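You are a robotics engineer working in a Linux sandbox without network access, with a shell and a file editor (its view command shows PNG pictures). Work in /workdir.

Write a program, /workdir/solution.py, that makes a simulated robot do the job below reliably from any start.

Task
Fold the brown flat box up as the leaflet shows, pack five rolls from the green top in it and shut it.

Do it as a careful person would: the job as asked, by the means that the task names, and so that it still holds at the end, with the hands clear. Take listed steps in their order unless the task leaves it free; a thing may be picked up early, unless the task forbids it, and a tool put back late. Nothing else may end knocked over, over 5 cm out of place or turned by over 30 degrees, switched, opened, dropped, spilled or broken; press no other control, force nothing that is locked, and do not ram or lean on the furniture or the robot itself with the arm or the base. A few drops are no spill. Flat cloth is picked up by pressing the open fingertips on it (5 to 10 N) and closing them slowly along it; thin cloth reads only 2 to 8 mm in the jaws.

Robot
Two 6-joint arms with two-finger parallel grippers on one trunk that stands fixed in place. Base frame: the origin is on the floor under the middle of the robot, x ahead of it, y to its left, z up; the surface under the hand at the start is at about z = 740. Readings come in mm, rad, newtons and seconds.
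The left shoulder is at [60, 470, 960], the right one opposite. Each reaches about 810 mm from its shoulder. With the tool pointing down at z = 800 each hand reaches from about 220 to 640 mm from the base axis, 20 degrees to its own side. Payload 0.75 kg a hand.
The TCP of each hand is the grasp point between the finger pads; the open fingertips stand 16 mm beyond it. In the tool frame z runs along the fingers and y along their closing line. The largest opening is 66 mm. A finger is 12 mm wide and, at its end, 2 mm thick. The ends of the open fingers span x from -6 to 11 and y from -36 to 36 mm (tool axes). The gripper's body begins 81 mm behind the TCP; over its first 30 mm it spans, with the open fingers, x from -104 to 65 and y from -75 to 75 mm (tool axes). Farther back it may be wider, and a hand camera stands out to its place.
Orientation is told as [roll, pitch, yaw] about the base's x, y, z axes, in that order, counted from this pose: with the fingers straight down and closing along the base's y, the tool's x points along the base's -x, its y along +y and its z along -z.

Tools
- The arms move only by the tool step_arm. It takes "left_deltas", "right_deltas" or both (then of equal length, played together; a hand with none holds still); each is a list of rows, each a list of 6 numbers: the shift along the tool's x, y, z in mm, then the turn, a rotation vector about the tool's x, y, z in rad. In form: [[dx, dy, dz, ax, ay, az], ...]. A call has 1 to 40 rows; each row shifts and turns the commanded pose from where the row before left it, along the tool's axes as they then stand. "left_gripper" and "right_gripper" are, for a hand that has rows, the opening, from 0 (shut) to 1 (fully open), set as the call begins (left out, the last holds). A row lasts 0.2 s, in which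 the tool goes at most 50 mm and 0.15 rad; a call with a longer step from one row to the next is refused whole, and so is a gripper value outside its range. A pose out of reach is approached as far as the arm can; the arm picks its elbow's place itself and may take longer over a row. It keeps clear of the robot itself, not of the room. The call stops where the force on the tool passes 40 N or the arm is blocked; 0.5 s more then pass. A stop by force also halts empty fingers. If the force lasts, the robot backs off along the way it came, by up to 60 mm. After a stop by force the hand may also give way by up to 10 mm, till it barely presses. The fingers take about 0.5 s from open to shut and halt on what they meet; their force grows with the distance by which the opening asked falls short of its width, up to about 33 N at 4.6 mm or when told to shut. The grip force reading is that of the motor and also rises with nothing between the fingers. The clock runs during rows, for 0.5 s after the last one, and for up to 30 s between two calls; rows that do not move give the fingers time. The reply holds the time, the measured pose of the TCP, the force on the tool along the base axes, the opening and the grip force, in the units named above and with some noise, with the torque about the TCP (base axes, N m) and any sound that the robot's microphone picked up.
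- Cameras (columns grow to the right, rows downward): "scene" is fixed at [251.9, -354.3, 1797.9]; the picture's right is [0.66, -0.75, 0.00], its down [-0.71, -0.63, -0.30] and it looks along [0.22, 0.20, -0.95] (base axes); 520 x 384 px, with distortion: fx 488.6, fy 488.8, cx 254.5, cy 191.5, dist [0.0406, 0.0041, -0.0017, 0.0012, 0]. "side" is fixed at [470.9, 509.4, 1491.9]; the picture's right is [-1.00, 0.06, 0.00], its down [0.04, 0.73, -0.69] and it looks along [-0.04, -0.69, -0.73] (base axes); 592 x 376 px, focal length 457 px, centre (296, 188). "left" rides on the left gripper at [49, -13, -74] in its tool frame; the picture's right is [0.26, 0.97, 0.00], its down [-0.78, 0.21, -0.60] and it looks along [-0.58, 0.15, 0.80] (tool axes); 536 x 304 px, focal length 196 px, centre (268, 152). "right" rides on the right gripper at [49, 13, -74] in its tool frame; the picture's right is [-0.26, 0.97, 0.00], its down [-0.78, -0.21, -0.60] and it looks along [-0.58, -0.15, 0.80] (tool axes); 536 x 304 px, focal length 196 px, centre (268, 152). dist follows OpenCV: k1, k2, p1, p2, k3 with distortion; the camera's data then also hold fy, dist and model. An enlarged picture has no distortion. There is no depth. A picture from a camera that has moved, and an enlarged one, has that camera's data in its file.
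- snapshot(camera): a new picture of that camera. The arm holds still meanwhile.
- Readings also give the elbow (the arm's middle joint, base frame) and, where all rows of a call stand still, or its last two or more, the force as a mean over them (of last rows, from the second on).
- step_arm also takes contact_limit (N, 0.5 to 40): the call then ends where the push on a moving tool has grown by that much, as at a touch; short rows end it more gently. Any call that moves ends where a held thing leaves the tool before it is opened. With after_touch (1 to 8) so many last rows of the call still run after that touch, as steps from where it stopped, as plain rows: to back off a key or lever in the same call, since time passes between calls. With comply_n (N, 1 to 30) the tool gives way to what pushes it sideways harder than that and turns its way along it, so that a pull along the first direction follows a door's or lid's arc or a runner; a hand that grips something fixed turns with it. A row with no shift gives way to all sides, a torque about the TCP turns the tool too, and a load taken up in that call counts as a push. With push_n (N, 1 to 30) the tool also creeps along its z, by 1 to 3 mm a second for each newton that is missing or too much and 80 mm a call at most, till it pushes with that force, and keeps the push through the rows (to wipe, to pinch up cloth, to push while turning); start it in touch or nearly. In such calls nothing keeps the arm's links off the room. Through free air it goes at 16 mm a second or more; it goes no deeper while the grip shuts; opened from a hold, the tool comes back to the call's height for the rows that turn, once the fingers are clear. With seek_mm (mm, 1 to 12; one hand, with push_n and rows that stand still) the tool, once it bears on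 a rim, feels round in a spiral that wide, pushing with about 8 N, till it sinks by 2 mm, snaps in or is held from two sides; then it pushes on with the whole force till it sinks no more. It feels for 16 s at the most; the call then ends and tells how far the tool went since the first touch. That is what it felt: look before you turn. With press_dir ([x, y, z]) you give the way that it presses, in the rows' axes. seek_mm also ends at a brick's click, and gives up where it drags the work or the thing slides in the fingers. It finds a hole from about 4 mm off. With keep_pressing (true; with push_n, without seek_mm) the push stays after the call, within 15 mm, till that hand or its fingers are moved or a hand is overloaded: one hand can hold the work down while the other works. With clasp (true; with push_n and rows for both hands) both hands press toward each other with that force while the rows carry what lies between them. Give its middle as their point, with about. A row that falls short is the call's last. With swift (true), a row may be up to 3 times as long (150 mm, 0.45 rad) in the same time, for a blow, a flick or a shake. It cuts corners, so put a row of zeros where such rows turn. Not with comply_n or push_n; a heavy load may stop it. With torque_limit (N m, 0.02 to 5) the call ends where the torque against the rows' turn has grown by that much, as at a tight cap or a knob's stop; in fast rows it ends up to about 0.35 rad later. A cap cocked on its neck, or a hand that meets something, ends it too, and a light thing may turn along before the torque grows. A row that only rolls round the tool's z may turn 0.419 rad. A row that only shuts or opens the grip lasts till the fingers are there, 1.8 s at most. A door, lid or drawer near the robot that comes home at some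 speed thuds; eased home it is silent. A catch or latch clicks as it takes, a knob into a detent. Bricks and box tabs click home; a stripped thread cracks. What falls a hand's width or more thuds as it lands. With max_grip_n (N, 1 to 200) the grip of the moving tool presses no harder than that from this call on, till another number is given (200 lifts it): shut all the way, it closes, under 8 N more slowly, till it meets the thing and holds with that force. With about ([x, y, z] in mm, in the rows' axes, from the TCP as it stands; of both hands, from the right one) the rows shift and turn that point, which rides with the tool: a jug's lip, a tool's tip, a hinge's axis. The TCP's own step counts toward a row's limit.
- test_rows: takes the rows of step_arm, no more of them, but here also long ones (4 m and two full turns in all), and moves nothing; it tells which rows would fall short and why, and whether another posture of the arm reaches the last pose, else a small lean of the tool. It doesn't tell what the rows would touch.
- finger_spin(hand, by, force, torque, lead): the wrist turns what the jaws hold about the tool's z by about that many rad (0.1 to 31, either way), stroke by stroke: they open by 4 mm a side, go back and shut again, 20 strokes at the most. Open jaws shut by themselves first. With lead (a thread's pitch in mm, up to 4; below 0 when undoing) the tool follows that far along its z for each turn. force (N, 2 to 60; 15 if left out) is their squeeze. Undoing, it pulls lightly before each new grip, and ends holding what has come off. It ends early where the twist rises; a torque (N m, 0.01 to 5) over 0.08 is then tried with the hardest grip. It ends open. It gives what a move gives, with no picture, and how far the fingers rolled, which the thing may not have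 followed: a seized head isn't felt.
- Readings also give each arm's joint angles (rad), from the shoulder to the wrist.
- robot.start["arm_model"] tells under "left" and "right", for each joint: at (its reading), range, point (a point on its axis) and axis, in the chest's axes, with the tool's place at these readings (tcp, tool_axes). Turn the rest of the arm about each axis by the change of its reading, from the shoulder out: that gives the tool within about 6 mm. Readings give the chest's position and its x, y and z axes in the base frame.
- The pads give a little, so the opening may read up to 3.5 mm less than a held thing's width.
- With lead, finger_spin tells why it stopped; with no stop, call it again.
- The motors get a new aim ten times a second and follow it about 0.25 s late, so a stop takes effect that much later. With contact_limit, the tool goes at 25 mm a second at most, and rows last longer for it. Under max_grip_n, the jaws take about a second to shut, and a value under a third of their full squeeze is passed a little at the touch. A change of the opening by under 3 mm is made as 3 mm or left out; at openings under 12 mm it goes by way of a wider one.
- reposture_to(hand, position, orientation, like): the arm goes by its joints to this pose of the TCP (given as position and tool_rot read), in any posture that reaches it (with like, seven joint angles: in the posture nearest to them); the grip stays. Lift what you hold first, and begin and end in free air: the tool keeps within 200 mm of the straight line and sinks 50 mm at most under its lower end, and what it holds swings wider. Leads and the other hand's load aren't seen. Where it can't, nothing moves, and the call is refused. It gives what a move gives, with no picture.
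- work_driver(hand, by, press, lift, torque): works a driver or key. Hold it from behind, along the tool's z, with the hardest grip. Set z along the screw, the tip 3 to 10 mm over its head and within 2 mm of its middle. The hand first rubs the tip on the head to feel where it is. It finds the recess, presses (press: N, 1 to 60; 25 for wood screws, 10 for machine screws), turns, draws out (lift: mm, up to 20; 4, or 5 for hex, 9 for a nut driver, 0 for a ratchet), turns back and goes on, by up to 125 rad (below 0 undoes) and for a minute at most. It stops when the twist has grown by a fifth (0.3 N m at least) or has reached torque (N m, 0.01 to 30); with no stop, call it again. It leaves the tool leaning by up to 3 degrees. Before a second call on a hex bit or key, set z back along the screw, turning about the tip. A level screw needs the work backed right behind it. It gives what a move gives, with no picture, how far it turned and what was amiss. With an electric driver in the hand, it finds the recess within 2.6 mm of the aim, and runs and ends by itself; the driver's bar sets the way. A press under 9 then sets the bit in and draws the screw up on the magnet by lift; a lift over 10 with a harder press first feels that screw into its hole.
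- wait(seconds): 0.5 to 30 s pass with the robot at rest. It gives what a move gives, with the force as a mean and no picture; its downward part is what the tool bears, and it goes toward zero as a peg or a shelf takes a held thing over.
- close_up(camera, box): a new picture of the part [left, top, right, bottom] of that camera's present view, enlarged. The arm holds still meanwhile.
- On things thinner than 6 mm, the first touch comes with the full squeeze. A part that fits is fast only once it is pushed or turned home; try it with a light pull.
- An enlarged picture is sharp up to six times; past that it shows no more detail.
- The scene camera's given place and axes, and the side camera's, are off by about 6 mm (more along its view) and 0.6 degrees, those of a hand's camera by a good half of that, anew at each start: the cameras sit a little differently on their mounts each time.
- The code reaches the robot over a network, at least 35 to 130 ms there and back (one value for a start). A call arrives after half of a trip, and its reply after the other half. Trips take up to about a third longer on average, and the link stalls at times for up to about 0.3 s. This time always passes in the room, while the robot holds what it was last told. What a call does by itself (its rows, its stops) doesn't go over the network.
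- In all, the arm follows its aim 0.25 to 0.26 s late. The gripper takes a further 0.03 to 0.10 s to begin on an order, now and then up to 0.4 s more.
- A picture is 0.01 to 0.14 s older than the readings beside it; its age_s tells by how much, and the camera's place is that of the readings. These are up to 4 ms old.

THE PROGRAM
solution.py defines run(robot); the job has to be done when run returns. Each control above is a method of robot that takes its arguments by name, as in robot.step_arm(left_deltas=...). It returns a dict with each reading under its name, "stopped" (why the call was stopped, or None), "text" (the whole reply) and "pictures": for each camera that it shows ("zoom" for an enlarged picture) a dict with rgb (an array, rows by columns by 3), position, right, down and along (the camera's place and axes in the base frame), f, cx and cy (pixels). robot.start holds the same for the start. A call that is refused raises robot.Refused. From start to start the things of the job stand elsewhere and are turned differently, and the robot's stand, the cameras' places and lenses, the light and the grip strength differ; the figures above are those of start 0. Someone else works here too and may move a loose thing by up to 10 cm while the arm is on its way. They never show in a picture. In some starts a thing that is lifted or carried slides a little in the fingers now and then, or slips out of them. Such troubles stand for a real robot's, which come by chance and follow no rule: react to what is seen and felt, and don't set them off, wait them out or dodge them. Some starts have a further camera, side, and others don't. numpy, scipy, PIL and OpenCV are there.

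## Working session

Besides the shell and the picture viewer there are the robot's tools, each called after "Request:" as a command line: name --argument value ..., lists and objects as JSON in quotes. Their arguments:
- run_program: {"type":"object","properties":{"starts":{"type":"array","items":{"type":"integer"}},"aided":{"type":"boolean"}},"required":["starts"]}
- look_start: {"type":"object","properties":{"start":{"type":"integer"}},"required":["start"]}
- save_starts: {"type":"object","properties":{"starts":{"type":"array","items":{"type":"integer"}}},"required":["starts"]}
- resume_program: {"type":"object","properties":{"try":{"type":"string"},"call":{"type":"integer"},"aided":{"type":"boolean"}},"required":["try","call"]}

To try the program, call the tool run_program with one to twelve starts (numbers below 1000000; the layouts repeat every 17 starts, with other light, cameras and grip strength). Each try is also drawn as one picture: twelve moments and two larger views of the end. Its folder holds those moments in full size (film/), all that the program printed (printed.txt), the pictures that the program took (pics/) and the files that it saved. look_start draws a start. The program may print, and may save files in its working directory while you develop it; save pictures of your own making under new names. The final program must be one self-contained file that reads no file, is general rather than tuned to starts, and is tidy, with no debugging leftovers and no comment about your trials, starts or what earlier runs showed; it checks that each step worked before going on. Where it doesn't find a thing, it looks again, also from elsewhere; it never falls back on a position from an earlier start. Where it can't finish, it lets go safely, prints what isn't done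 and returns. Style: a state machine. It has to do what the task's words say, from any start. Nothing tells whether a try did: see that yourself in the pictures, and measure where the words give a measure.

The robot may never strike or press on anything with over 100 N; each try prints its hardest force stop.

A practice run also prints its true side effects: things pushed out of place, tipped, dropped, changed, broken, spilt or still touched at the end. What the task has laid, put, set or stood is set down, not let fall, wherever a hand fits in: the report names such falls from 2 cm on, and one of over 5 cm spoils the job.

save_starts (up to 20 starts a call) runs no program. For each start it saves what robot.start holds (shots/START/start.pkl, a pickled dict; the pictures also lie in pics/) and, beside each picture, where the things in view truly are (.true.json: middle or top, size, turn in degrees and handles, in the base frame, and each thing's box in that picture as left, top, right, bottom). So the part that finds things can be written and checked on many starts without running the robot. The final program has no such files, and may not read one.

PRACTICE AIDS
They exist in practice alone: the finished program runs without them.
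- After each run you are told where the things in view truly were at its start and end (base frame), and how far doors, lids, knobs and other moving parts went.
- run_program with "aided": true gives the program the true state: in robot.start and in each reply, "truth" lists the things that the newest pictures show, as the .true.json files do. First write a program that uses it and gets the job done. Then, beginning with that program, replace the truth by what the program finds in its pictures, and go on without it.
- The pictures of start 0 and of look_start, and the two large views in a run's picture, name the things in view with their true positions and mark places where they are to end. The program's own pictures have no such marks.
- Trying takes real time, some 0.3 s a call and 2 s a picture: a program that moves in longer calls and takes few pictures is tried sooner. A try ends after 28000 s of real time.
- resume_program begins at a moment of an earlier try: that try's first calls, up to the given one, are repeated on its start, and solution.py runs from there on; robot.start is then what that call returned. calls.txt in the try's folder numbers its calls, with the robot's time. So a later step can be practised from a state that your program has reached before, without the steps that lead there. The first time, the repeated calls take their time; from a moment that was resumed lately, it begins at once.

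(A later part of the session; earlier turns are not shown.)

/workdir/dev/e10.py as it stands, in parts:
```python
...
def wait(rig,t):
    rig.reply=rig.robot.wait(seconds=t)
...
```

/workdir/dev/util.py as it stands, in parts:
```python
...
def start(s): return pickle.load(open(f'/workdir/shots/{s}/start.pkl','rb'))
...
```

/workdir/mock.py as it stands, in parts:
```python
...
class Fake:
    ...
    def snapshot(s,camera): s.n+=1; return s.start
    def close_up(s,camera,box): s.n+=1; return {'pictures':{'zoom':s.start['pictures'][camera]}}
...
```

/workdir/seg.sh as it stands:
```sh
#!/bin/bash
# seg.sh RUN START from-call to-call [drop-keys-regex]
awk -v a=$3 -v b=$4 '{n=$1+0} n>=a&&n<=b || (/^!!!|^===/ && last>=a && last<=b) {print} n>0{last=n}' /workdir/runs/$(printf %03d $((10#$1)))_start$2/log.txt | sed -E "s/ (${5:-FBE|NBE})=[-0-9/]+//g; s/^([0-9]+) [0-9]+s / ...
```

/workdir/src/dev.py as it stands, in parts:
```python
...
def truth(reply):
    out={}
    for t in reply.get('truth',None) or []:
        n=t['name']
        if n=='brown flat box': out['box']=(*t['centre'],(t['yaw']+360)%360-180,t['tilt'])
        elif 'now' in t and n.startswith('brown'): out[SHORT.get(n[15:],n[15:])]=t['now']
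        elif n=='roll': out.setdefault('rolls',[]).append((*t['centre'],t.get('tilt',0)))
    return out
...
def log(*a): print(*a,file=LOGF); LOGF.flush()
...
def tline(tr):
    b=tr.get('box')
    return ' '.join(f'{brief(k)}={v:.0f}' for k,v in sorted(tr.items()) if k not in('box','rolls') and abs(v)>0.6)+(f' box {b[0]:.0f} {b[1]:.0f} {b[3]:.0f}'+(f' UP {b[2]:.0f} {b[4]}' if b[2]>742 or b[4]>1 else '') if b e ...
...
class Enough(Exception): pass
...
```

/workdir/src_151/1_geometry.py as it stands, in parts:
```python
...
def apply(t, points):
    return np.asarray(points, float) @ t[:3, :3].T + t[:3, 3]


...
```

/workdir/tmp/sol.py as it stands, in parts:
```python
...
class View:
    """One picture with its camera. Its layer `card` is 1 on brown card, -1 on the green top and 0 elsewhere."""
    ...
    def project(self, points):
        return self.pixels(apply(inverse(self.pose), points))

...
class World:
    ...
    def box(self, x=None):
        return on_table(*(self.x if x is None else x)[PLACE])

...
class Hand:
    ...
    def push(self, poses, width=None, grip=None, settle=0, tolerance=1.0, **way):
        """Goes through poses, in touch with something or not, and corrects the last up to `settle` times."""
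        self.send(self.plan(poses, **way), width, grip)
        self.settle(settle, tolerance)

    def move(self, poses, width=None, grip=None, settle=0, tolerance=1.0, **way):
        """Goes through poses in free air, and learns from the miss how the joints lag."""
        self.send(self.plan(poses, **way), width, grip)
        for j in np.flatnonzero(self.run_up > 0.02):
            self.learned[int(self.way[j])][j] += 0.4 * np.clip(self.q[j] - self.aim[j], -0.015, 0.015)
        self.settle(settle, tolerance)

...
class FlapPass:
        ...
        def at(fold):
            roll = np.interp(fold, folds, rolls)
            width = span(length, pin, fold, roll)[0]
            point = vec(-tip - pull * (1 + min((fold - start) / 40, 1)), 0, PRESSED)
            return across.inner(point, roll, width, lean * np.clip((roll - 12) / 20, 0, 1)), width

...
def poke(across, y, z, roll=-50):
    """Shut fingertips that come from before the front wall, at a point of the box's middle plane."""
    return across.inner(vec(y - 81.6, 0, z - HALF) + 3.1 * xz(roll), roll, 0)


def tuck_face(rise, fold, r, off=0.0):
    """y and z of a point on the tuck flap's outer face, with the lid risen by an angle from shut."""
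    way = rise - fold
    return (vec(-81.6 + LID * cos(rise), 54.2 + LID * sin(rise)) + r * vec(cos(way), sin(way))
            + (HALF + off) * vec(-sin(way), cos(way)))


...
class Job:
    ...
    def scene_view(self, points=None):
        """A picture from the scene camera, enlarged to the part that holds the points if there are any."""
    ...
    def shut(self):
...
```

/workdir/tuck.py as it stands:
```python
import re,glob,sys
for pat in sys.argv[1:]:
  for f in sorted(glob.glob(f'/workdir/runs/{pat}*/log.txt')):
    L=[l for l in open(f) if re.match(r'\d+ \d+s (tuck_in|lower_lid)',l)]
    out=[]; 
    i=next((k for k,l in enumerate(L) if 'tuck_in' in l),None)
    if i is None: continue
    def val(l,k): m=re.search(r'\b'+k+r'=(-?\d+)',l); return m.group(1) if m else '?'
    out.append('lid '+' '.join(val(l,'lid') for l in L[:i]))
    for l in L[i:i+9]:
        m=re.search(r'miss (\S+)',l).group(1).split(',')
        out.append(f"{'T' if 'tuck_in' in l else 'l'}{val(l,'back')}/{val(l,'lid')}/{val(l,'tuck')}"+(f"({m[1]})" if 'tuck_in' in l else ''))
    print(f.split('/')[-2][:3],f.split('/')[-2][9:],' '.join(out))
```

```bash
cd /workdir && python3 tuck.py 155 | cut -c1-200; ./seg.sh 156 421 919 1050 "FBE|NBE|FFE|NFE|FS|NS|front|inner|rim" 150 | grep -v "park\|SEE scene" | head -100
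```

```text
155 421 lid 54 55 60 63 T90/64/65(-0) T90/64/65(-1) T90/64/92(4) T89/69/92(0) T86/75/90(5) T86/75/93(3) l86/76/94 T86/76/95(3) l86/79/95
920 look_at_lid R14 tip -151,-170,200 miss -1,0,-0 w66 g0 F-5,-11,-2 | back=52 FW=92 lid=53 NW=92 tuck=29 box 400 60 -1 
921 SEE right look_at_lid ok clash 0.01 1.1s box 396 58 -0.4 err [-4.  -1.8  0.6] back=52/52 lid=53/53 NW=88/92
922 shut L14 tip 1,127,76 miss 1,-0,-2 w66 g0 F-4,3,3 | lid=53 NW=92 tuck=29 box 400 60 -1 
923 SEE left shut ok clash 0.01 0.1s box 395 60 -0.8 err [-4.6 -0.   0.2] NW=88/92
924 shut L6 tip 3,84,40 miss 3,-1,1 w0 g23 F-8,6,6 | NW=92 tuck=29 box 400 60 -1 
925 shut L1 tip 3,84,40 miss 3,-1,1 w0 g23 F-1,0,4 | NW=92 tuck=29 box 400 59 -1 
926 shut R17 tip 1,-350,41 miss 1,-1,2 w20 g0 F-8,-1,6 | back=52 box 400 59 -1 
927 push_back_wall_up R9 tip -1,-129,16 miss -1,-1,-4 w20 g0 F-7,-7,6 | back=52 lid=53 box 400 59 -1 
928 push_back_wall_up R1 tip 1,-128,19 miss 1,0,-1 w20 g0 F4,2,-8 | back=52 lid=53 box 400 59 -1 
929 push_back_wall_up R11 tip 2,-96,37 miss 2,-3,-1 w20 g0 F-7,-10,6 | back=84 lid=53 tuck=30 box 401 60 -1 
930 push_back_wall_up R1 tip 1,-93,37 miss 1,-1,-1 w20 g0 F-8,-10,5 | back=87 lid=53 tuck=30 box 401 60 -1 
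931 push_back_wall_up R4 tip 1,-94,47 miss 1,-2,-2 w20 g0 F4,2,-9 | back=88 lid=54 tuck=30 box 401 60 -1 
932 push_back_wall_up R2 tip 2,-86,52 miss 2,-3,-0 w20 g0 F-8,-10,5 | back=90 lid=56 tuck=30 box 401 60 -1 
933 push_back_wall_up R2 tip 2,-79,53 miss 2,-2,-1 w34 g0 F-7,-11,5 | back=90 lid=63 tuck=30 box 401 60 -1 
934 push_back_wall_up R2 tip 1,-73,55 miss 1,-2,-2 w50 g0 F-9,-10,5 | back=89 lid=63 tuck=30 box 401 60 -1 
935 push_back_wall_up R2 tip 2,-67,56 miss 2,-2,-3 w66 g0 F-9,-9,6 | back=88 lid=65 tuck=30 box 401 60 -1 
936 lower_lid R2 tip -1,-68,62 miss -1,-1,2 w66 g0 F10,9,-8 | back=84 lid=64 tuck=30 box 400 60 -1 
937 lower_lid R1 tip -2,-70,61 miss -2,-2,1 w66 g0 F4,4,-6 | back=84 lid=64 tuck=30 box 400 60 -1 
938 lower_lid R1 tip -2,-70,61 miss -2,-3,1 w66 g0 F7,7,-5 | back=84 lid=64 tuck=30 box 400 60 -1 
939 lower_lid R1 tip -2,-71,60 miss -2,-4,0 w66 g0 F6,7,-3 | back=84 lid=64 tuck=30 box 400 60 -1 
940 lower_lid R2 tip -1,-69,49 miss -1,-3,-8 w66 g0 F-7,-7,7 | back=86 lid=75 tuck=30 box 400 60 -1 
941 lower_lid R2 tip -1,-68,47 miss -1,-4,-8 w66 g0 F-8,-10,9 | back=86 lid=78 tuck=30 box 400 60 -1 
942 tuck_in L9 tip -1,102,114 miss -1,0,-1 w0 g23 F0,1,-8 | back=86 FW=92 lid=79 tuck=30 box 400 60 -1 
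943 tuck_in L1 tip 2,101,116 miss 2,-1,1 w0 g23 F9,-3,-5 | back=86 FW=92 lid=79 tuck=30 box 400 60 -1 
944 tuck_in L10 tip 1,75,75 miss 1,3,-0 w0 g23 F-8,6,4 | back=87 lid=82 tuck=53 box 400 56 -1 
945 tuck_in L1 tip 1,72,75 miss 1,0,-1 w0 g23 F-9,7,5 | back=87 lid=82 tuck=53 box 400 54 -1 
946 tuck_in L2 tip 2,66,76 miss 2,5,-1 w0 g23 F-9,10,4 | back=87 lid=83 tuck=54 box 401 52 -1 
947 tuck_in L1 tip 3,65,76 miss 3,3,-1 w0 g23 F-10,11,5 | back=87 lid=83 tuck=59 box 402 51 -1 
948 lower_lid R2 tip 0,-68,44 miss 0,-6,-8 w66 g0 F-7,-11,10 | back=87 lid=83 tuck=60 box 402 51 -1 
949 tuck_in L3 tip 4,66,68 miss 4,3,-0 w0 g23 F-1,4,6 | back=87 lid=85 tuck=57 box 402 51 -1 
950 lower_lid R2 tip 1,-68,41 miss 1,-7,-7 w66 g0 F-9,-15,11 | back=87 lid=85 tuck=55 box 402 51 -1 
951 tuck_in L3 tip 5,68,62 miss 5,4,3 w0 g23 F-5,9,11 | back=87 lid=88 tuck=42 box 403 51 -1 
952 lower_lid R2 tip 2,-68,39 miss 2,-9,-7 w66 g0 F-12,-19,14 | back=87 lid=88 tuck=38 box 403 51 -1 
953 tuck_in L1 tip 5,69,61 miss 5,2,4 w0 g23 F1,4,9 | back=87 lid=88 tuck=38 box 403 51 -1 
954 lower_lid R2 tip 3,-67,38 miss 3,-8,-4 w66 g0 F-10,-19,15 | back=87 lid=88 tuck=37 box 404 52 -1 
955 tuck_in L2 tip 3,71,62 miss 3,1,1 w0 g23 F10,-4,-8 | back=87 lid=89 tuck=34 box 404 55 -1 
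956 tuck_in L6 tip 1,130,98 miss 1,-2,0 w0 g23 F9,-4,-7 | back=88 FW=91 lid=89 tuck=34 box 404 55 -1 
957 lower_lid R2 tip 3,-61,37 miss 3,-4,-1 w66 g0 F-6,-12,13 | back=88 FW=91 lid=89 tuck=30 box 404 57 -1 
958 lower_lid R2 tip 4,-60,37 miss 4,-3,2 w66 g0 F-7,-12,16 | back=88 FW=91 lid=90 tuck=25 box 405 59 -1 
959 lower_lid R1 tip 4,-59,37 miss 4,-2,2 w66 g0 F-2,-6,15 | back=88 FW=91 lid=90 tuck=24 box 405 60 -1 
960 lower_lid R1 tip 4,-59,36 miss 4,-2,2 w66 g0 F-1,-5,15 | back=88 FW=91 lid=90 tuck=20 box 405 60 -1 
961 lower_lid R1 tip 4,-59,36 miss 4,-2,1 w66 g0 F1,-3,15 | back=88 FW=91 lid=90 tuck=19 box 405 60 -1 
962 shut R7 tip -1,-108,85 miss -1,-1,-2 w66 g0 F10,8,-7 | back=59 FW=91 lid=56 NW=92 box 403 60 -1 
=== MARK check.962 real 67
964 check L14 tip -31,150,109 miss -1,-0,-1 w66 g0 F7,-4,-4 | lid=55 NW=92 tuck=29 box 403 60 -1 
965 SEE left check ok clash 0.01 1.0s box 399 60 -0.9 err [-4.2 -0.3  0.1] lid=52/55 tuck=88/29 NW=88/92
!!! SETBACK check the lid does not stay shut check:2083
966 let_go L2 tip -35,150,109 miss -0,-0,0 w66 g0 F5,-3,-4 | lid=55 NW=92 tuck=29 box 403 60 -1 
967 let_go L6 tip -41,163,181 miss -2,0,-3 w66 g0 F-0,-1,-7 | lid=55 NW=92 tuck=29 box 403 60 -1 
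=== MARK shut.970 real 78
971 look_at_lid R14 tip -151,-168,201 miss -1,2,1 w66 g0 F-4,-11,-4 | back=52 FW=91 lid=55 NW=92 tuck=29 box 403 60 -1 
972 SEE right look_at_lid ok clash 0.01 1.0s box 399 59 -0.4 err [-4.5 -0.7  0.6] back=51/52 lid=56/55 NW=88/92
973 shut L14 tip -0,128,78 miss -0,0,-0 w66 g0 F-2,1,3 | lid=55 NW=92 tuck=29 box 403 60 -1 
974 SEE left shut ok clash 0.01 0.1s box 398 60 -0.8 err [-5.1  0.3  0.2] NW=88/92
975 shut L6 tip 0,84,39 miss 0,-1,-1 w0 g25 F-8,5,6 | NW=92 tuck=29 box 403 60 -1 
976 shut L1 tip 3,85,40 miss 3,0,0 w0 g25 F8,-5,-8 | NW=92 tuck=29 box 403 60 -1 
977 shut R17 tip -0,-347,41 miss -0,2,2 w20 g0 F-8,-1,5 | back=52 box 403 60 -1 
978 push_back_wall_up R9 tip 0,-132,17 miss 0,-3,-3 w20 g0 F-7,-6,6 | back=52 lid=55 box 403 60 -1 
979 push_back_wall_up R1 tip -0,-128,20 miss -0,0,-0 w20 g0 F-1,-0,-7 | back=52 lid=55 box 403 60 -1 
980 push_back_wall_up R11 tip 2,-96,36 miss 2,-4,-2 w20 g0 F-9,-10,6 | back=82 lid=55 tuck=29 box 404 61 -1 
981 push_back_wall_up R1 tip 1,-94,37 miss 1,-2,-2 w20 g0 F-7,-10,5 | back=84 lid=55 tuck=29 box 403 62 -1 
982 push_back_wall_up R4 tip 1,-94,47 miss 1,-2,-2 w20 g0 F-1,-2,-9 | back=85 lid=55 tuck=30 box 403 61 -1 UP 745 2 
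983 push_back_wall_up R2 tip 2,-86,50 miss 2,-3,-1 w20 g0 F-9,-12,8 | back=90 lid=56 tuck=30 box 404 62 -1 
984 push_back_wall_up R2 tip 1,-79,52 miss 1,-3,-2 w34 g0 F-8,-9,6 | back=90 lid=62 tuck=30 box 404 63 -1 
985 push_back_wall_up R2 tip 1,-72,53 miss 1,-2,-2 w50 g0 F-5,-8,4 | back=90 lid=63 tuck=30 box 404 63 -1 
986 push_back_wall_up R2 tip 1,-66,54 miss 1,-3,-3 w66 g0 F-8,-9,5 | back=88 lid=66 tuck=30 box 404 63 -1 
987 lower_lid R2 tip -1,-68,60 miss -1,-1,0 w66 g0 F10,9,-8 | back=84 lid=65 tuck=30 box 403 62 -1 
988 lower_lid R2 tip 1,-65,59 miss 1,1,2 w66 g0 F-8,-8,6 | back=84 lid=66 tuck=30 box 404 62 -1 
989 lower_lid R2 tip 1,-63,56 miss 1,0,2 w66 g0 F-6,-7,6 | back=85 lid=69 tuck=30 box 404 62 -1 
990 lower_lid R1 tip 1,-63,53 miss 1,0,-1 w66 g1 F-9,-7,5 | back=85 lid=72 tuck=30 box 404 62 -1 
991 tuck_in L10 tip 0,96,132 miss 0,1,-0 w0 g25 F-1,0,-6 | back=85 FW=91 lid=72 tuck=30 box 404 62 -1 
992 tuck_in L1 tip 1,94,133 miss 1,-0,1 w0 g25 F6,-1,-5 | back=85 FW=91 lid=72 tuck=30 box 404 62 -1 
993 tuck_in L10 tip 0,72,88 miss 0,4,-2 w0 g25 F-9,8,5 | back=86 lid=74 tuck=73 box 404 58 -1 
994 tuck_in L1 tip 1,70,88 miss 1,1,-1 w0 g25 F-6,9,3 | back=86 lid=74 tuck=76 box 404 58 -1 
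995 tuck_in L2 tip 5,64,89 miss 5,5,-1 w0 g25 F-8,11,6 | back=86 lid=76 tuck=87 box 405 57 -1 
996 tuck_in L1 tip 4,62,90 miss 4,3,-0 w0 g25 F4,9,-2 | back=86 lid=77 tuck=86 box 405 56 -1 
997 lower_lid R2 tip 4,-66,49 miss 4,-4,-2 w66 g1 F-7,-12,8 | back=86 lid=77 tuck=86 box 405 55 -1 
998 tuck_in L3 tip 6,66,80 miss 6,5,-1 w0 g24 F-1,7,6 | back=86 lid=77 tuck=84 box 405 55 -1 
999 lower_lid R2 tip 4,-65,48 miss 4,-4,-0 w66 g1 F-13,-18,12 | back=86 lid=77 tuck=84 box 406 56 -1 
1000 tuck_in L1 tip 7,67,79 miss 7,6,-0 w0 g25 F0,8,8 | back=86 lid=77 tuck=84 box 406 56 -1 
1001 lower_lid R2 tip 5,-64,48 miss 5,-5,3 w66 g2 F-11,-19,16 | back=86 lid=77 tuck=84 box 407 56 -1 
1002 lower_lid R1 tip 6,-64,48 miss 6,-5,3 w66 g2 F-12,-17,16 | back=86 lid=77 tuck=84 box 407 57 -1 
1003 lower_lid R1 tip 6,-64,48 miss 6,-5,3 w66 g2 F-8,-16,20 | back=86 lid=77 tuck=84 box 407 57 -1 
1004 lower_lid R1 tip 7,-64,48 miss 7,-5,3 w66 g2 F-3,-9,22 | back=86 lid=77 tuck=84 box 407 57 -1 
1005 tuck_in L1 tip 5,68,78 miss 5,4,-1 w0 g26 F6,-1,-2 | back=86 lid=77 tuck=84 box 407 57 -1 
1006 lower_lid R2 tip 7,-63,49 miss 7,-5,6 w66 g2 F-6,-13,24 | back=86 lid=77 tuck=84 box 407 57 -1 
1007 lower_lid R1 tip 8,-63,49 miss 8,-5,6 w66 g2 F-6,-9,28 | back=86 lid=77 tuck=83 box 407 57 -1 
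1008 lower_lid R1 tip 8,-64,49 miss 8,-5,6 w66 g2 F2,1,28 | back=86 lid=77 tuck=83 box 407 57 -1 
1009 lower_lid R1 tip 8,-64,49 miss 8,-5,6 w66 g2 F-3,-4,32 | back=86 lid=77 tuck=83 box 407 57 -1 
1010 tuck_in L2 tip 4,69,81 miss 4,2,-0 w0 g25 F-5,2,2 | back=87 lid=89 tuck=28 box 404 53 0 [force]
!!! SETBACK shut stopped in row 2 (right hand): the force on the tool passed its limit at 40 N (the readings are from after the stop); the commanded p
1012 let_go L2 tip 3,70,78 miss -1,1,-3 w30 g0 F-2,0,4 | back=87 lid=88 tuck=29 box 404 53 0 
1013 let_go L5 tip 0,125,124 miss -2,-2,-3 w30 g0 F10,-5,-7 | back=87 FW=91 lid=88 tuck=29 box 404 53 0 
1014 let_go R2 tip 6,-66,41 miss 0,-0,0 w66 g1 F1,2,-3 | back=87 FW=91 lid=87 tuck=29 box 405 54 0 
1015 let_go R6 tip 7,-112,117 miss 3,4,21 w66 g0 F10,8,-6 | back=54 FW=91 lid=56 NW=92 tuck=30 box 405 55 0 
=== MARK shut.1019 real 147
1020 look_at_lid R14 tip -146,-169,213 miss 4,1,13 w66 g0 F-5,-10,-3 | back=52 FW=91 lid=55 NW=92 tuck=30 box 405 55 0 
1021 SEE right look_at_lid ok clash 0.01 1.1s box 400 55 0.7 err [-4.8  0.2  0.7] back=50/52 lid=57/55 NW=88/92
1022 shut L14 tip -7,127,75 miss -7,-1,-4 w66 g0 F-7,4,4 | lid=55 NW=92 tuck=30 box 405 55 0 
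1023 SEE left shut ok clash 0.01 0.1s box 400 56 0.4 err [-5.   0.5  0.4] NW=88/92
```

```bash
cd /workdir && sed -n 122,175p src/1_geometry.py; ./seg.sh 155 421 852 872 "FBE|NBE|FFE|NFE|FS|NS|front|inner|rim" 150
cat > src/x5.py <<'E'
def experiment(job):
    R=G['robot']
    def zooms(tag):
        B=job.world.box()
        for cam in ('left','right'):
            cv2.imwrite(f'{tag}_{cam}.png',R.snapshot(camera=cam)['pictures'][cam]['rgb'][:,:,::-1]); log('T',tag,cam,tline(truth(R.last)))
        job.scene_view(apply(B,[(x,y,z) for x in (-125,125) for y in (-20,110) for z in (40,130)]))
        cv2.imwrite(f'{tag}_scene.png',R.picture['rgb'][:,:,::-1]); log('T',tag,'scene',tline(truth(R.last)))
        if 'side' in R.start['pictures'] or True:
            try:
                v=View('side',R.snapshot(camera='side')['pictures']['side']); at=v.project(apply(B,[(x,y,z) for x in (-125,125) for y in (-20,110) for z in (40,130)]))
                p=R.close_up(camera='side',box=[int(c) for c in np.clip([*at.min(0),*at.max(0)],0,[*v.size]*2)])['pictures']['zoom']
                cv2.imwrite(f'{tag}_side.png',p['rgb'][:,:,::-1]); log('T',tag,'side',tline(truth(R.last)))
            except Exception as e: log('no side',e)
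    def tuck_in(front, behind, rise):
        hand, tuck = job.left, job.world.fold("tuck")
        hand.move([poke(front, 115, 50), poke(front, 115, 105), poke(front, *tuck_face(rise, tuck, 37, 10))], step=15, settle=1)
        for fold in (tuck,75,85,92,98,104,110,116):
            hand.push([poke(front, *tuck_face(rise, fold, 37))], step=6)
            if fold==92: hand.robot.wait(seconds=3); log('waited',tline(truth(R.last)))
            if fold in (104,): zooms(f'f{fold}')
        raise Enough()
    job.tuck_in=tuck_in
    job.shut()
E
./build.py dev 152/421@shut truth=0 setbacks=2 extra=x5
```

```text
# ------------------------------------------------------------------------------------------------------------- box

CARD, HALF = 2.7, 1.35
WALL, RIM, LID = 52.9, 7.0, 153.8
FLAP_LENGTH = {"near side": 53.2, "far side": 53.2, "near wing": 44.7, "far wing": 44.7, "tuck": 45.1, "rim": 57.5}
ROLL_RADIUS, ROLL_HEIGHT, ROLLS = 27.0, 20.0, 5


def mirrored(half):
    return half + [(-x, y) for x, y in reversed(half)]


def make_panels():
    """For each panel of the flat blank: its parent, a point of its crease, the crease's axis and its outline."""
    panels = {
        "base": (None, (0, 0), (1, 0), mirrored([(106.5, -81.6), (106.5, 81.6)])),
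        "front": ("base", (0, 81.6), (1, 0), mirrored([(108.0, 81.6), (108.0, 134.5)])),
        "rim": ("front", (0, 134.5), (1, 0), mirrored([(103.8, 134.5), (103.8, 141.5)])),
        "inner": ("rim", (0, 141.5), (1, 0), mirrored([(103.6, 141.5), (100.9, 192.0)])),
        "back": ("base", (0, -81.6), (-1, 0), mirrored([(106.6, -134.4), (106.6, -81.6)])),
        "lid": ("back", (0, -134.4), (-1, 0), mirrored([(102.6, -288.4), (102.6, -134.4)])),
        "tuck": ("lid", (0, -288.2), (-1, 0), mirrored([(85.8, -333.3), (97.6, -288.2)])),
    }
    wall = [(106.5, -79.0), (159.7, -79.0), (159.7, 79.0), (106.5, 79.0)]
    ear = [(109.7, 78.2), (157.7, 78.2), (157.7, 118.2), (147.7, 137.9), (109.7, 137.9)]
    wing = [(102.2, -280.9), (146.9, -264.1), (146.9, -190.6), (138.1, -173.0), (129.2, -159.5), (120.2, -149.6),
            (111.3, -143.5), (102.2, -141.3)]
    for s, side in ((1, "far"), (-1, "near")):
        panels[side + " side"] = ("base", (s * 106.5, 0), (0, -s), [(s * x, y) for x, y in wall][::s])
        for e, end in ((1, "front"), (-1, "back")):
            outline = [(s * x, e * y) for x, y in ear][::s * e]
            panels[f"{side} {end} ear"] = (side + " side", (0, e * 78.2), (e, 0), outline)
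        panels[side + " wing"] = ("lid", (s * 102.2, 0), (0, -s), [(s * x, y) for x, y in wing][::s])
    return panels


PANELS = make_panels()
HINGES = [name for name in PANELS if name != "base"]
CORNERS = {name: np.array([(x, y, z) for z in (-CARD / 2, CARD / 2) for x, y in panel[3]])
           for name, panel in PANELS.items()}


def panel_frames(folds):
    frames = {"base": shift(0, 0, CARD / 2)}
    for name in HINGES:
        parent, point, axis, _ = PANELS[name]
        frames[name] = frames[parent] @ about(vec(*point, 0), turn(vec(*axis, 0) * math.radians(folds.get(name, 0))))
    return frames


def carried_by(hinges):
    """The panels that move with these hinges."""
852 lower_lid R2 tip 0,-64,55 miss 0,-1,0 w66 g0 F-6,-7,8 | back=90 FW=93 lid=63 tuck=65 box 401 62 0 
853 tuck_in L9 tip -0,92,115 miss -0,-0,1 w0 g23 F-1,0,-7 | back=90 FW=93 lid=64 tuck=65 box 401 62 0 
854 tuck_in L1 tip 2,91,115 miss 2,-1,1 w0 g23 F-10,4,2 | back=90 FW=93 lid=64 tuck=65 box 401 62 0 
855 tuck_in L6 tip 1,71,93 miss 1,4,-2 w0 g23 F-8,9,5 | back=90 FW=93 lid=64 tuck=92 box 401 62 0 
856 tuck_in L1 tip 2,67,95 miss 2,0,-0 w0 g24 F-7,9,5 | back=89 FW=93 lid=69 tuck=92 box 401 62 0 
857 tuck_in L2 tip 2,61,94 miss 2,5,-1 w0 g24 F-7,10,5 | back=86 FW=92 lid=75 tuck=90 box 401 59 0 
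858 tuck_in L1 tip 5,60,94 miss 5,3,-2 w0 g24 F-7,11,5 | back=86 FW=92 lid=75 tuck=93 box 401 58 0 
859 lower_lid R2 tip 0,-65,50 miss 0,-3,-1 w66 g1 F-9,-12,10 | back=86 FW=92 lid=76 tuck=94 box 401 58 0 
860 tuck_in L4 tip 3,63,82 miss 3,3,-1 w0 g24 F1,2,5 | back=86 FW=92 lid=76 tuck=95 box 401 58 0 
861 lower_lid R2 tip 1,-64,47 miss 1,-3,-1 w66 g1 F-9,-11,10 | back=86 FW=92 lid=79 tuck=95 box 401 58 0 
862 tuck_in L3 tip 4,66,73 miss 4,3,-1 w0 g23 F2,2,6 | back=86 FW=92 lid=79 tuck=94 box 402 58 0 
863 lower_lid R2 tip 2,-63,44 miss 2,-4,-2 w66 g1 F-8,-11,9 | back=87 FW=92 lid=82 tuck=93 box 402 58 0 
864 tuck_in L3 tip 2,68,65 miss 2,2,-0 w0 g24 F1,-1,4 | back=87 FW=92 lid=82 tuck=93 box 402 59 0 
865 lower_lid R2 tip 2,-61,41 miss 2,-3,-1 w66 g1 F-9,-13,10 | back=87 FW=92 lid=85 tuck=92 box 402 60 0 
866 tuck_in L2 tip 2,71,61 miss 2,1,-0 w0 g23 F1,-1,4 | back=87 FW=92 lid=86 tuck=92 box 402 61 0 
867 tuck_in L6 tip 2,132,97 miss 2,0,-0 w0 g24 F10,-4,-7 | back=87 FW=92 lid=86 tuck=92 box 402 62 0 
868 lower_lid R2 tip 2,-59,39 miss 2,-2,1 w66 g0 F-5,-8,9 | back=87 FW=92 lid=87 tuck=91 box 402 62 0 
869 lower_lid R1 tip 1,-59,36 miss 1,-2,-2 w66 g1 F-7,-7,7 | back=88 FW=92 lid=91 tuck=88 box 402 62 0 
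870 lower_lid R2 tip 1,-59,33 miss 1,-2,-1 w66 g1 F-5,-6,8 | back=88 FW=92 lid=94 tuck=86 box 401 62 0 
871 shut R7 tip -0,-108,86 miss -0,-1,-0 w66 g0 F9,8,-7 | back=88 FW=92 lid=94 tuck=86 box 401 62 0 
=== MARK check.871 real 63
872 park R23 tip -100,-662,245 miss 2,-1,1 w66 g0 F-7,5,-4 | FW=92 lid=94 NW=92 tuck=86 box 401 62 0 
resume 152_start421 shut.836 836
```

Request:
resume_program --try "152_start421" --call 836 --aided true

```text
start 421: the program ran to its end; ended at 1310 s after 1 calls; force stops 0; side effects: none; picture: runs/157_start421/film.png
truly, at the start (base frame, mm): brown flat box middle [479.0, -197.0, 741.0], turned 167.0 degrees; roll middle [503.0, 82.0, 750.0], turned 87.0 degrees; brown flat box inside top [478.0, -199.0, 743.0], turned 167.0 degrees; roll middle [321.0, 63.0, 750.0], turned -100.0 degrees; roll middle [521.0, 210.0, 750.0], turned 50.0 degrees; roll middle [374.0, 165.0, 750.0], turned -63.0 degrees; roll middle [406.0, 54.0, 750.0], turned 21.0 degrees; brown flat box right side middle [349.0, -168.0, 741.0], turned to 0.0 degrees (shut 90.0, open 0.0); brown flat box right front ear middle [372.0, -63.0, 741.0], turned to -0.0 degrees (shut 90.0, open 0.0); brown flat box right back ear middle [325.0, -273.0, 741.0], turned to 0.0 degrees (shut 90.0, open 0.0); brown flat box front wall middle [502.0, -92.0, 741.0], turned to -0.0 degrees (shut 90.0, open 0.0); brown flat box wall top middle [509.0, -62.0, 741.0], turned to -0.0 degrees (shut 90.0, open 0.0); brown flat box inner wall middle [515.0, -34.0, 741.0], turned to -0.0 degrees (shut 90.0, open 0.0); brown flat box back wall middle [455.0, -303.0, 741.0], turned to -0.0 degrees (shut 90.0, open 0.0); brown flat box right lid wing middle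 [312.0, -380.0, 741.0], turned to 0.0 degrees (shut 90.0, open 0.0); brown flat box left side middle [609.0, -226.0, 741.0], turned to 0.0 degrees (shut 90.0, open 0.0)
truly, at the end (base frame, mm): brown flat box middle [401.0, 61.0, 741.0], turned 180.0 degrees; roll middle [404.0, 59.0, 753.0], turned -20.0 degrees; brown flat box inside top [401.0, 59.0, 743.0], turned 180.0 degrees; roll middle [451.0, 98.0, 753.0], turned 39.0 degrees; roll middle [355.0, 100.0, 753.0], turned -135.0 degrees; roll middle [355.0, 21.0, 753.0], turned -14.0 degrees; roll middle [452.0, 19.0, 753.0], turned -11.0 degrees; brown flat box wall top middle [401.0, 140.0, 794.0], turned to 90.7 degrees (shut 90.0, open 0.0); brown flat box front wall middle [401.0, 143.0, 768.0], turned to 89.5 degrees (shut 90.0, open 0.0); brown flat box inner wall middle [401.0, 136.0, 768.0], turned to 88.5 degrees (shut 90.0, open 0.0); brown flat box right front ear middle [324.0, 140.0, 768.0], turned to 89.6 degrees (shut 90.0, open 0.0); brown flat box right side middle [294.0, 61.0, 768.0], turned to 89.5 degrees (shut 90.0, open 0.0); brown flat box right back ear middle [324.0, -18.0, 768.0], turned to 89.0 degrees (shut 90.0, open 0.0); brown flat box left side middle [508.0, 61.0, 768.0], turned to 89.5 degrees (shut 90.0, open 0.0); brown flat box left back ear middle [478.0, -18.0, 768.0], turned to 89.0 degrees (shut 90.0, open 0.0); brown flat box back wall middle [401.0, -44.0, 754.0], turned to 28.0 degrees (shut 90.0, open 0.0)
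truly, parts that move: brown flat box right side turns from 90 (shut) to 0 (open) degrees: 0 at the start, 0 to 89.5 on the way, 89.5 at the end; brown flat box right front ear turns from 90 (shut) to 0 (open) degrees: -0 at the start, -0 to 89.6 on the way, 89.6 at the end; brown flat box right back ear turns from 90 (shut) to 0 (open) degrees: 0 at the start, 0 to 89 on the way, 89 at the end; brown flat box front wall turns from 90 (shut) to 0 (open) degrees: -0 at the start, -0 to 89.5 on the way, 89.5 at the end; brown flat box wall top turns from 90 (shut) to 0 (open) degrees: -0 at the start, -0 to 90.7 on the way, 90.7 at the end; brown flat box inner wall turns from 90 (shut) to 0 (open) degrees: -0 at the start, -0 to 88.5 on the way, 88.5 at the end; brown flat box back wall turns from 90 (shut) to 0 (open) degrees: -0 at the start, -0 to 28 on the way, 28 at the end; brown flat box right lid wing turns from 90 (shut) to 0 (open) degrees: 0 at the start, 0 to 93.1 on the way, 93.1 at the end
```

```bash
cd /workdir; ls runs | tail -3; cat runs/157_start421/log.txt 2>/dev/null | tail -20; cat runs/157_start421/printed.txt | tail -20; cat src/x5.py; wc -l src/*.py
```

```text
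155_start421
156_start421
157_start421
start keys ['stopped', 'text', 't', 'left_position', 'left_tool_rot']
Traceback (most recent call last):
  File "solution.py", line 2276, in run
    if 'experiment' in globals(): experiment(job)
                                  ~~~~~~~~~~^^^^^
  File "solution.py", line 2307, in experiment
    job.shut()
    ~~~~~~~~^^
  File "solution.py", line 2254, in wrapped
    mark(name)
    ~~~~^^^^^^
  File "solution.py", line 2249, in mark
    pickle.dump(MARKS,open('marks.pkl','wb')); log('=== MARK',key,f"real {time.time()-G['t0']:.0f}")
    ~~~~~~~~~~~^^^^^^^^^^^^^^^^^^^^^^^^^^^^^^
AttributeError: Can't get local object 'experiment.<locals>.tuck_in'

SHOT end back=28 FBE=89 FS=90 front=90 inner=88 NBE=89 NFE=90 NS=90 rim=91 box 401 61 0 [[404.0, 59.0, 753.0, 0.0], [451.0, 98.0, 753.0, 0.0], [355.0, 100.0, 753.0, 0.0], [355.0, 21.0, 753.0, 0.0], [452.0, 19.0, 753.0, 0.0]]
END real 1 offsets [ 1.1  0.6 -0.8 -2.6  2.1 -2.8] [ 1.2  0.1  0.1 -3.4  0.9  2.2]
, in wrapped
    mark(name)
    ~~~~^^^^^^
  File "solution.py", line 2249, in mark
    pickle.dump(MARKS,open('marks.pkl','wb')); log('=== MARK',key,f"real {time.time()-G['t0']:.0f}")
    ~~~~~~~~~~~^^^^^^^^^^^^^^^^^^^^^^^^^^^^^^
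AttributeError: Can't get local object 'experiment.<locals>.tuck_in'

calls 837 setbacks 0
                                                                                                                                                                                                                                                                                                                                                                                                                                                                                                                                                                                                                                                                                                                                                                                                                                                                                                                                                                                                                                                                                                                                                                                                                                                                                                                                                                                                                                                                                                                                                                                                                                                                                                                                                                                                                                                                                                                                                                                                                                                                                                                                                                                                                                                                                                                                                                                                     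                                                                                                                                                                                                                                                                                                   
def experiment(job):
    R=G['robot']
    def zooms(tag):
        B=job.world.box()
        for cam in ('left','right'):
            cv2.imwrite(f'{tag}_{cam}.png',R.snapshot(camera=cam)['pictures'][cam]['rgb'][:,:,::-1]); log('T',tag,cam,tline(truth(R.last)))
        job.scene_view(apply(B,[(x,y,z) for x in (-125,125) for y in (-20,110) for z in (40,130)]))
        cv2.imwrite(f'{tag}_scene.png',R.picture['rgb'][:,:,::-1]); log('T',tag,'scene',tline(truth(R.last)))
        if 'side' in R.start['pictures'] or True:
            try:
                v=View('side',R.snapshot(camera='side')['pictures']['side']); at=v.project(apply(B,[(x,y,z) for x in (-125,125) for y in (-20,110) for z in (40,130)]))
                p=R.close_up(camera='side',box=[int(c) for c in np.clip([*at.min(0),*at.max(0)],0,[*v.size]*2)])['pictures']['zoom']
                cv2.imwrite(f'{tag}_side.png',p['rgb'][:,:,::-1]); log('T',tag,'side',tline(truth(R.last)))
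            except Exception as e: log('no side',e)
    def tuck_in(front, behind, rise):
        hand, tuck = job.left, job.world.fold("tuck")
        hand.move([poke(front, 115, 50), poke(front, 115, 105), poke(front, *tuck_face(rise, tuck, 37, 10))], step=15, settle=1)
        for fold in (tuck,75,85,92,98,104,110,116):
            hand.push([poke(front, *tuck_face(rise, fold, 37))], step=6)
            if fold==92: hand.robot.wait(seconds=3); log('waited',tline(truth(R.last)))
            if fold in (104,): zooms(f'f{fold}')
        raise Enough()
    job.tuck_in=tuck_in
    job.shut()
   274 src/1_geometry.py
   381 src/2_vision.py
   118 src/3_world.py
   237 src/4_rig.py
   226 src/5_moves.py
   912 src/6_job.py
   119 src/dev.py
    20 src/x1.py
     6 src/x2.py
     5 src/x3.py
    21 src/x4.py
    24 src/x5.py
  2343 total
```

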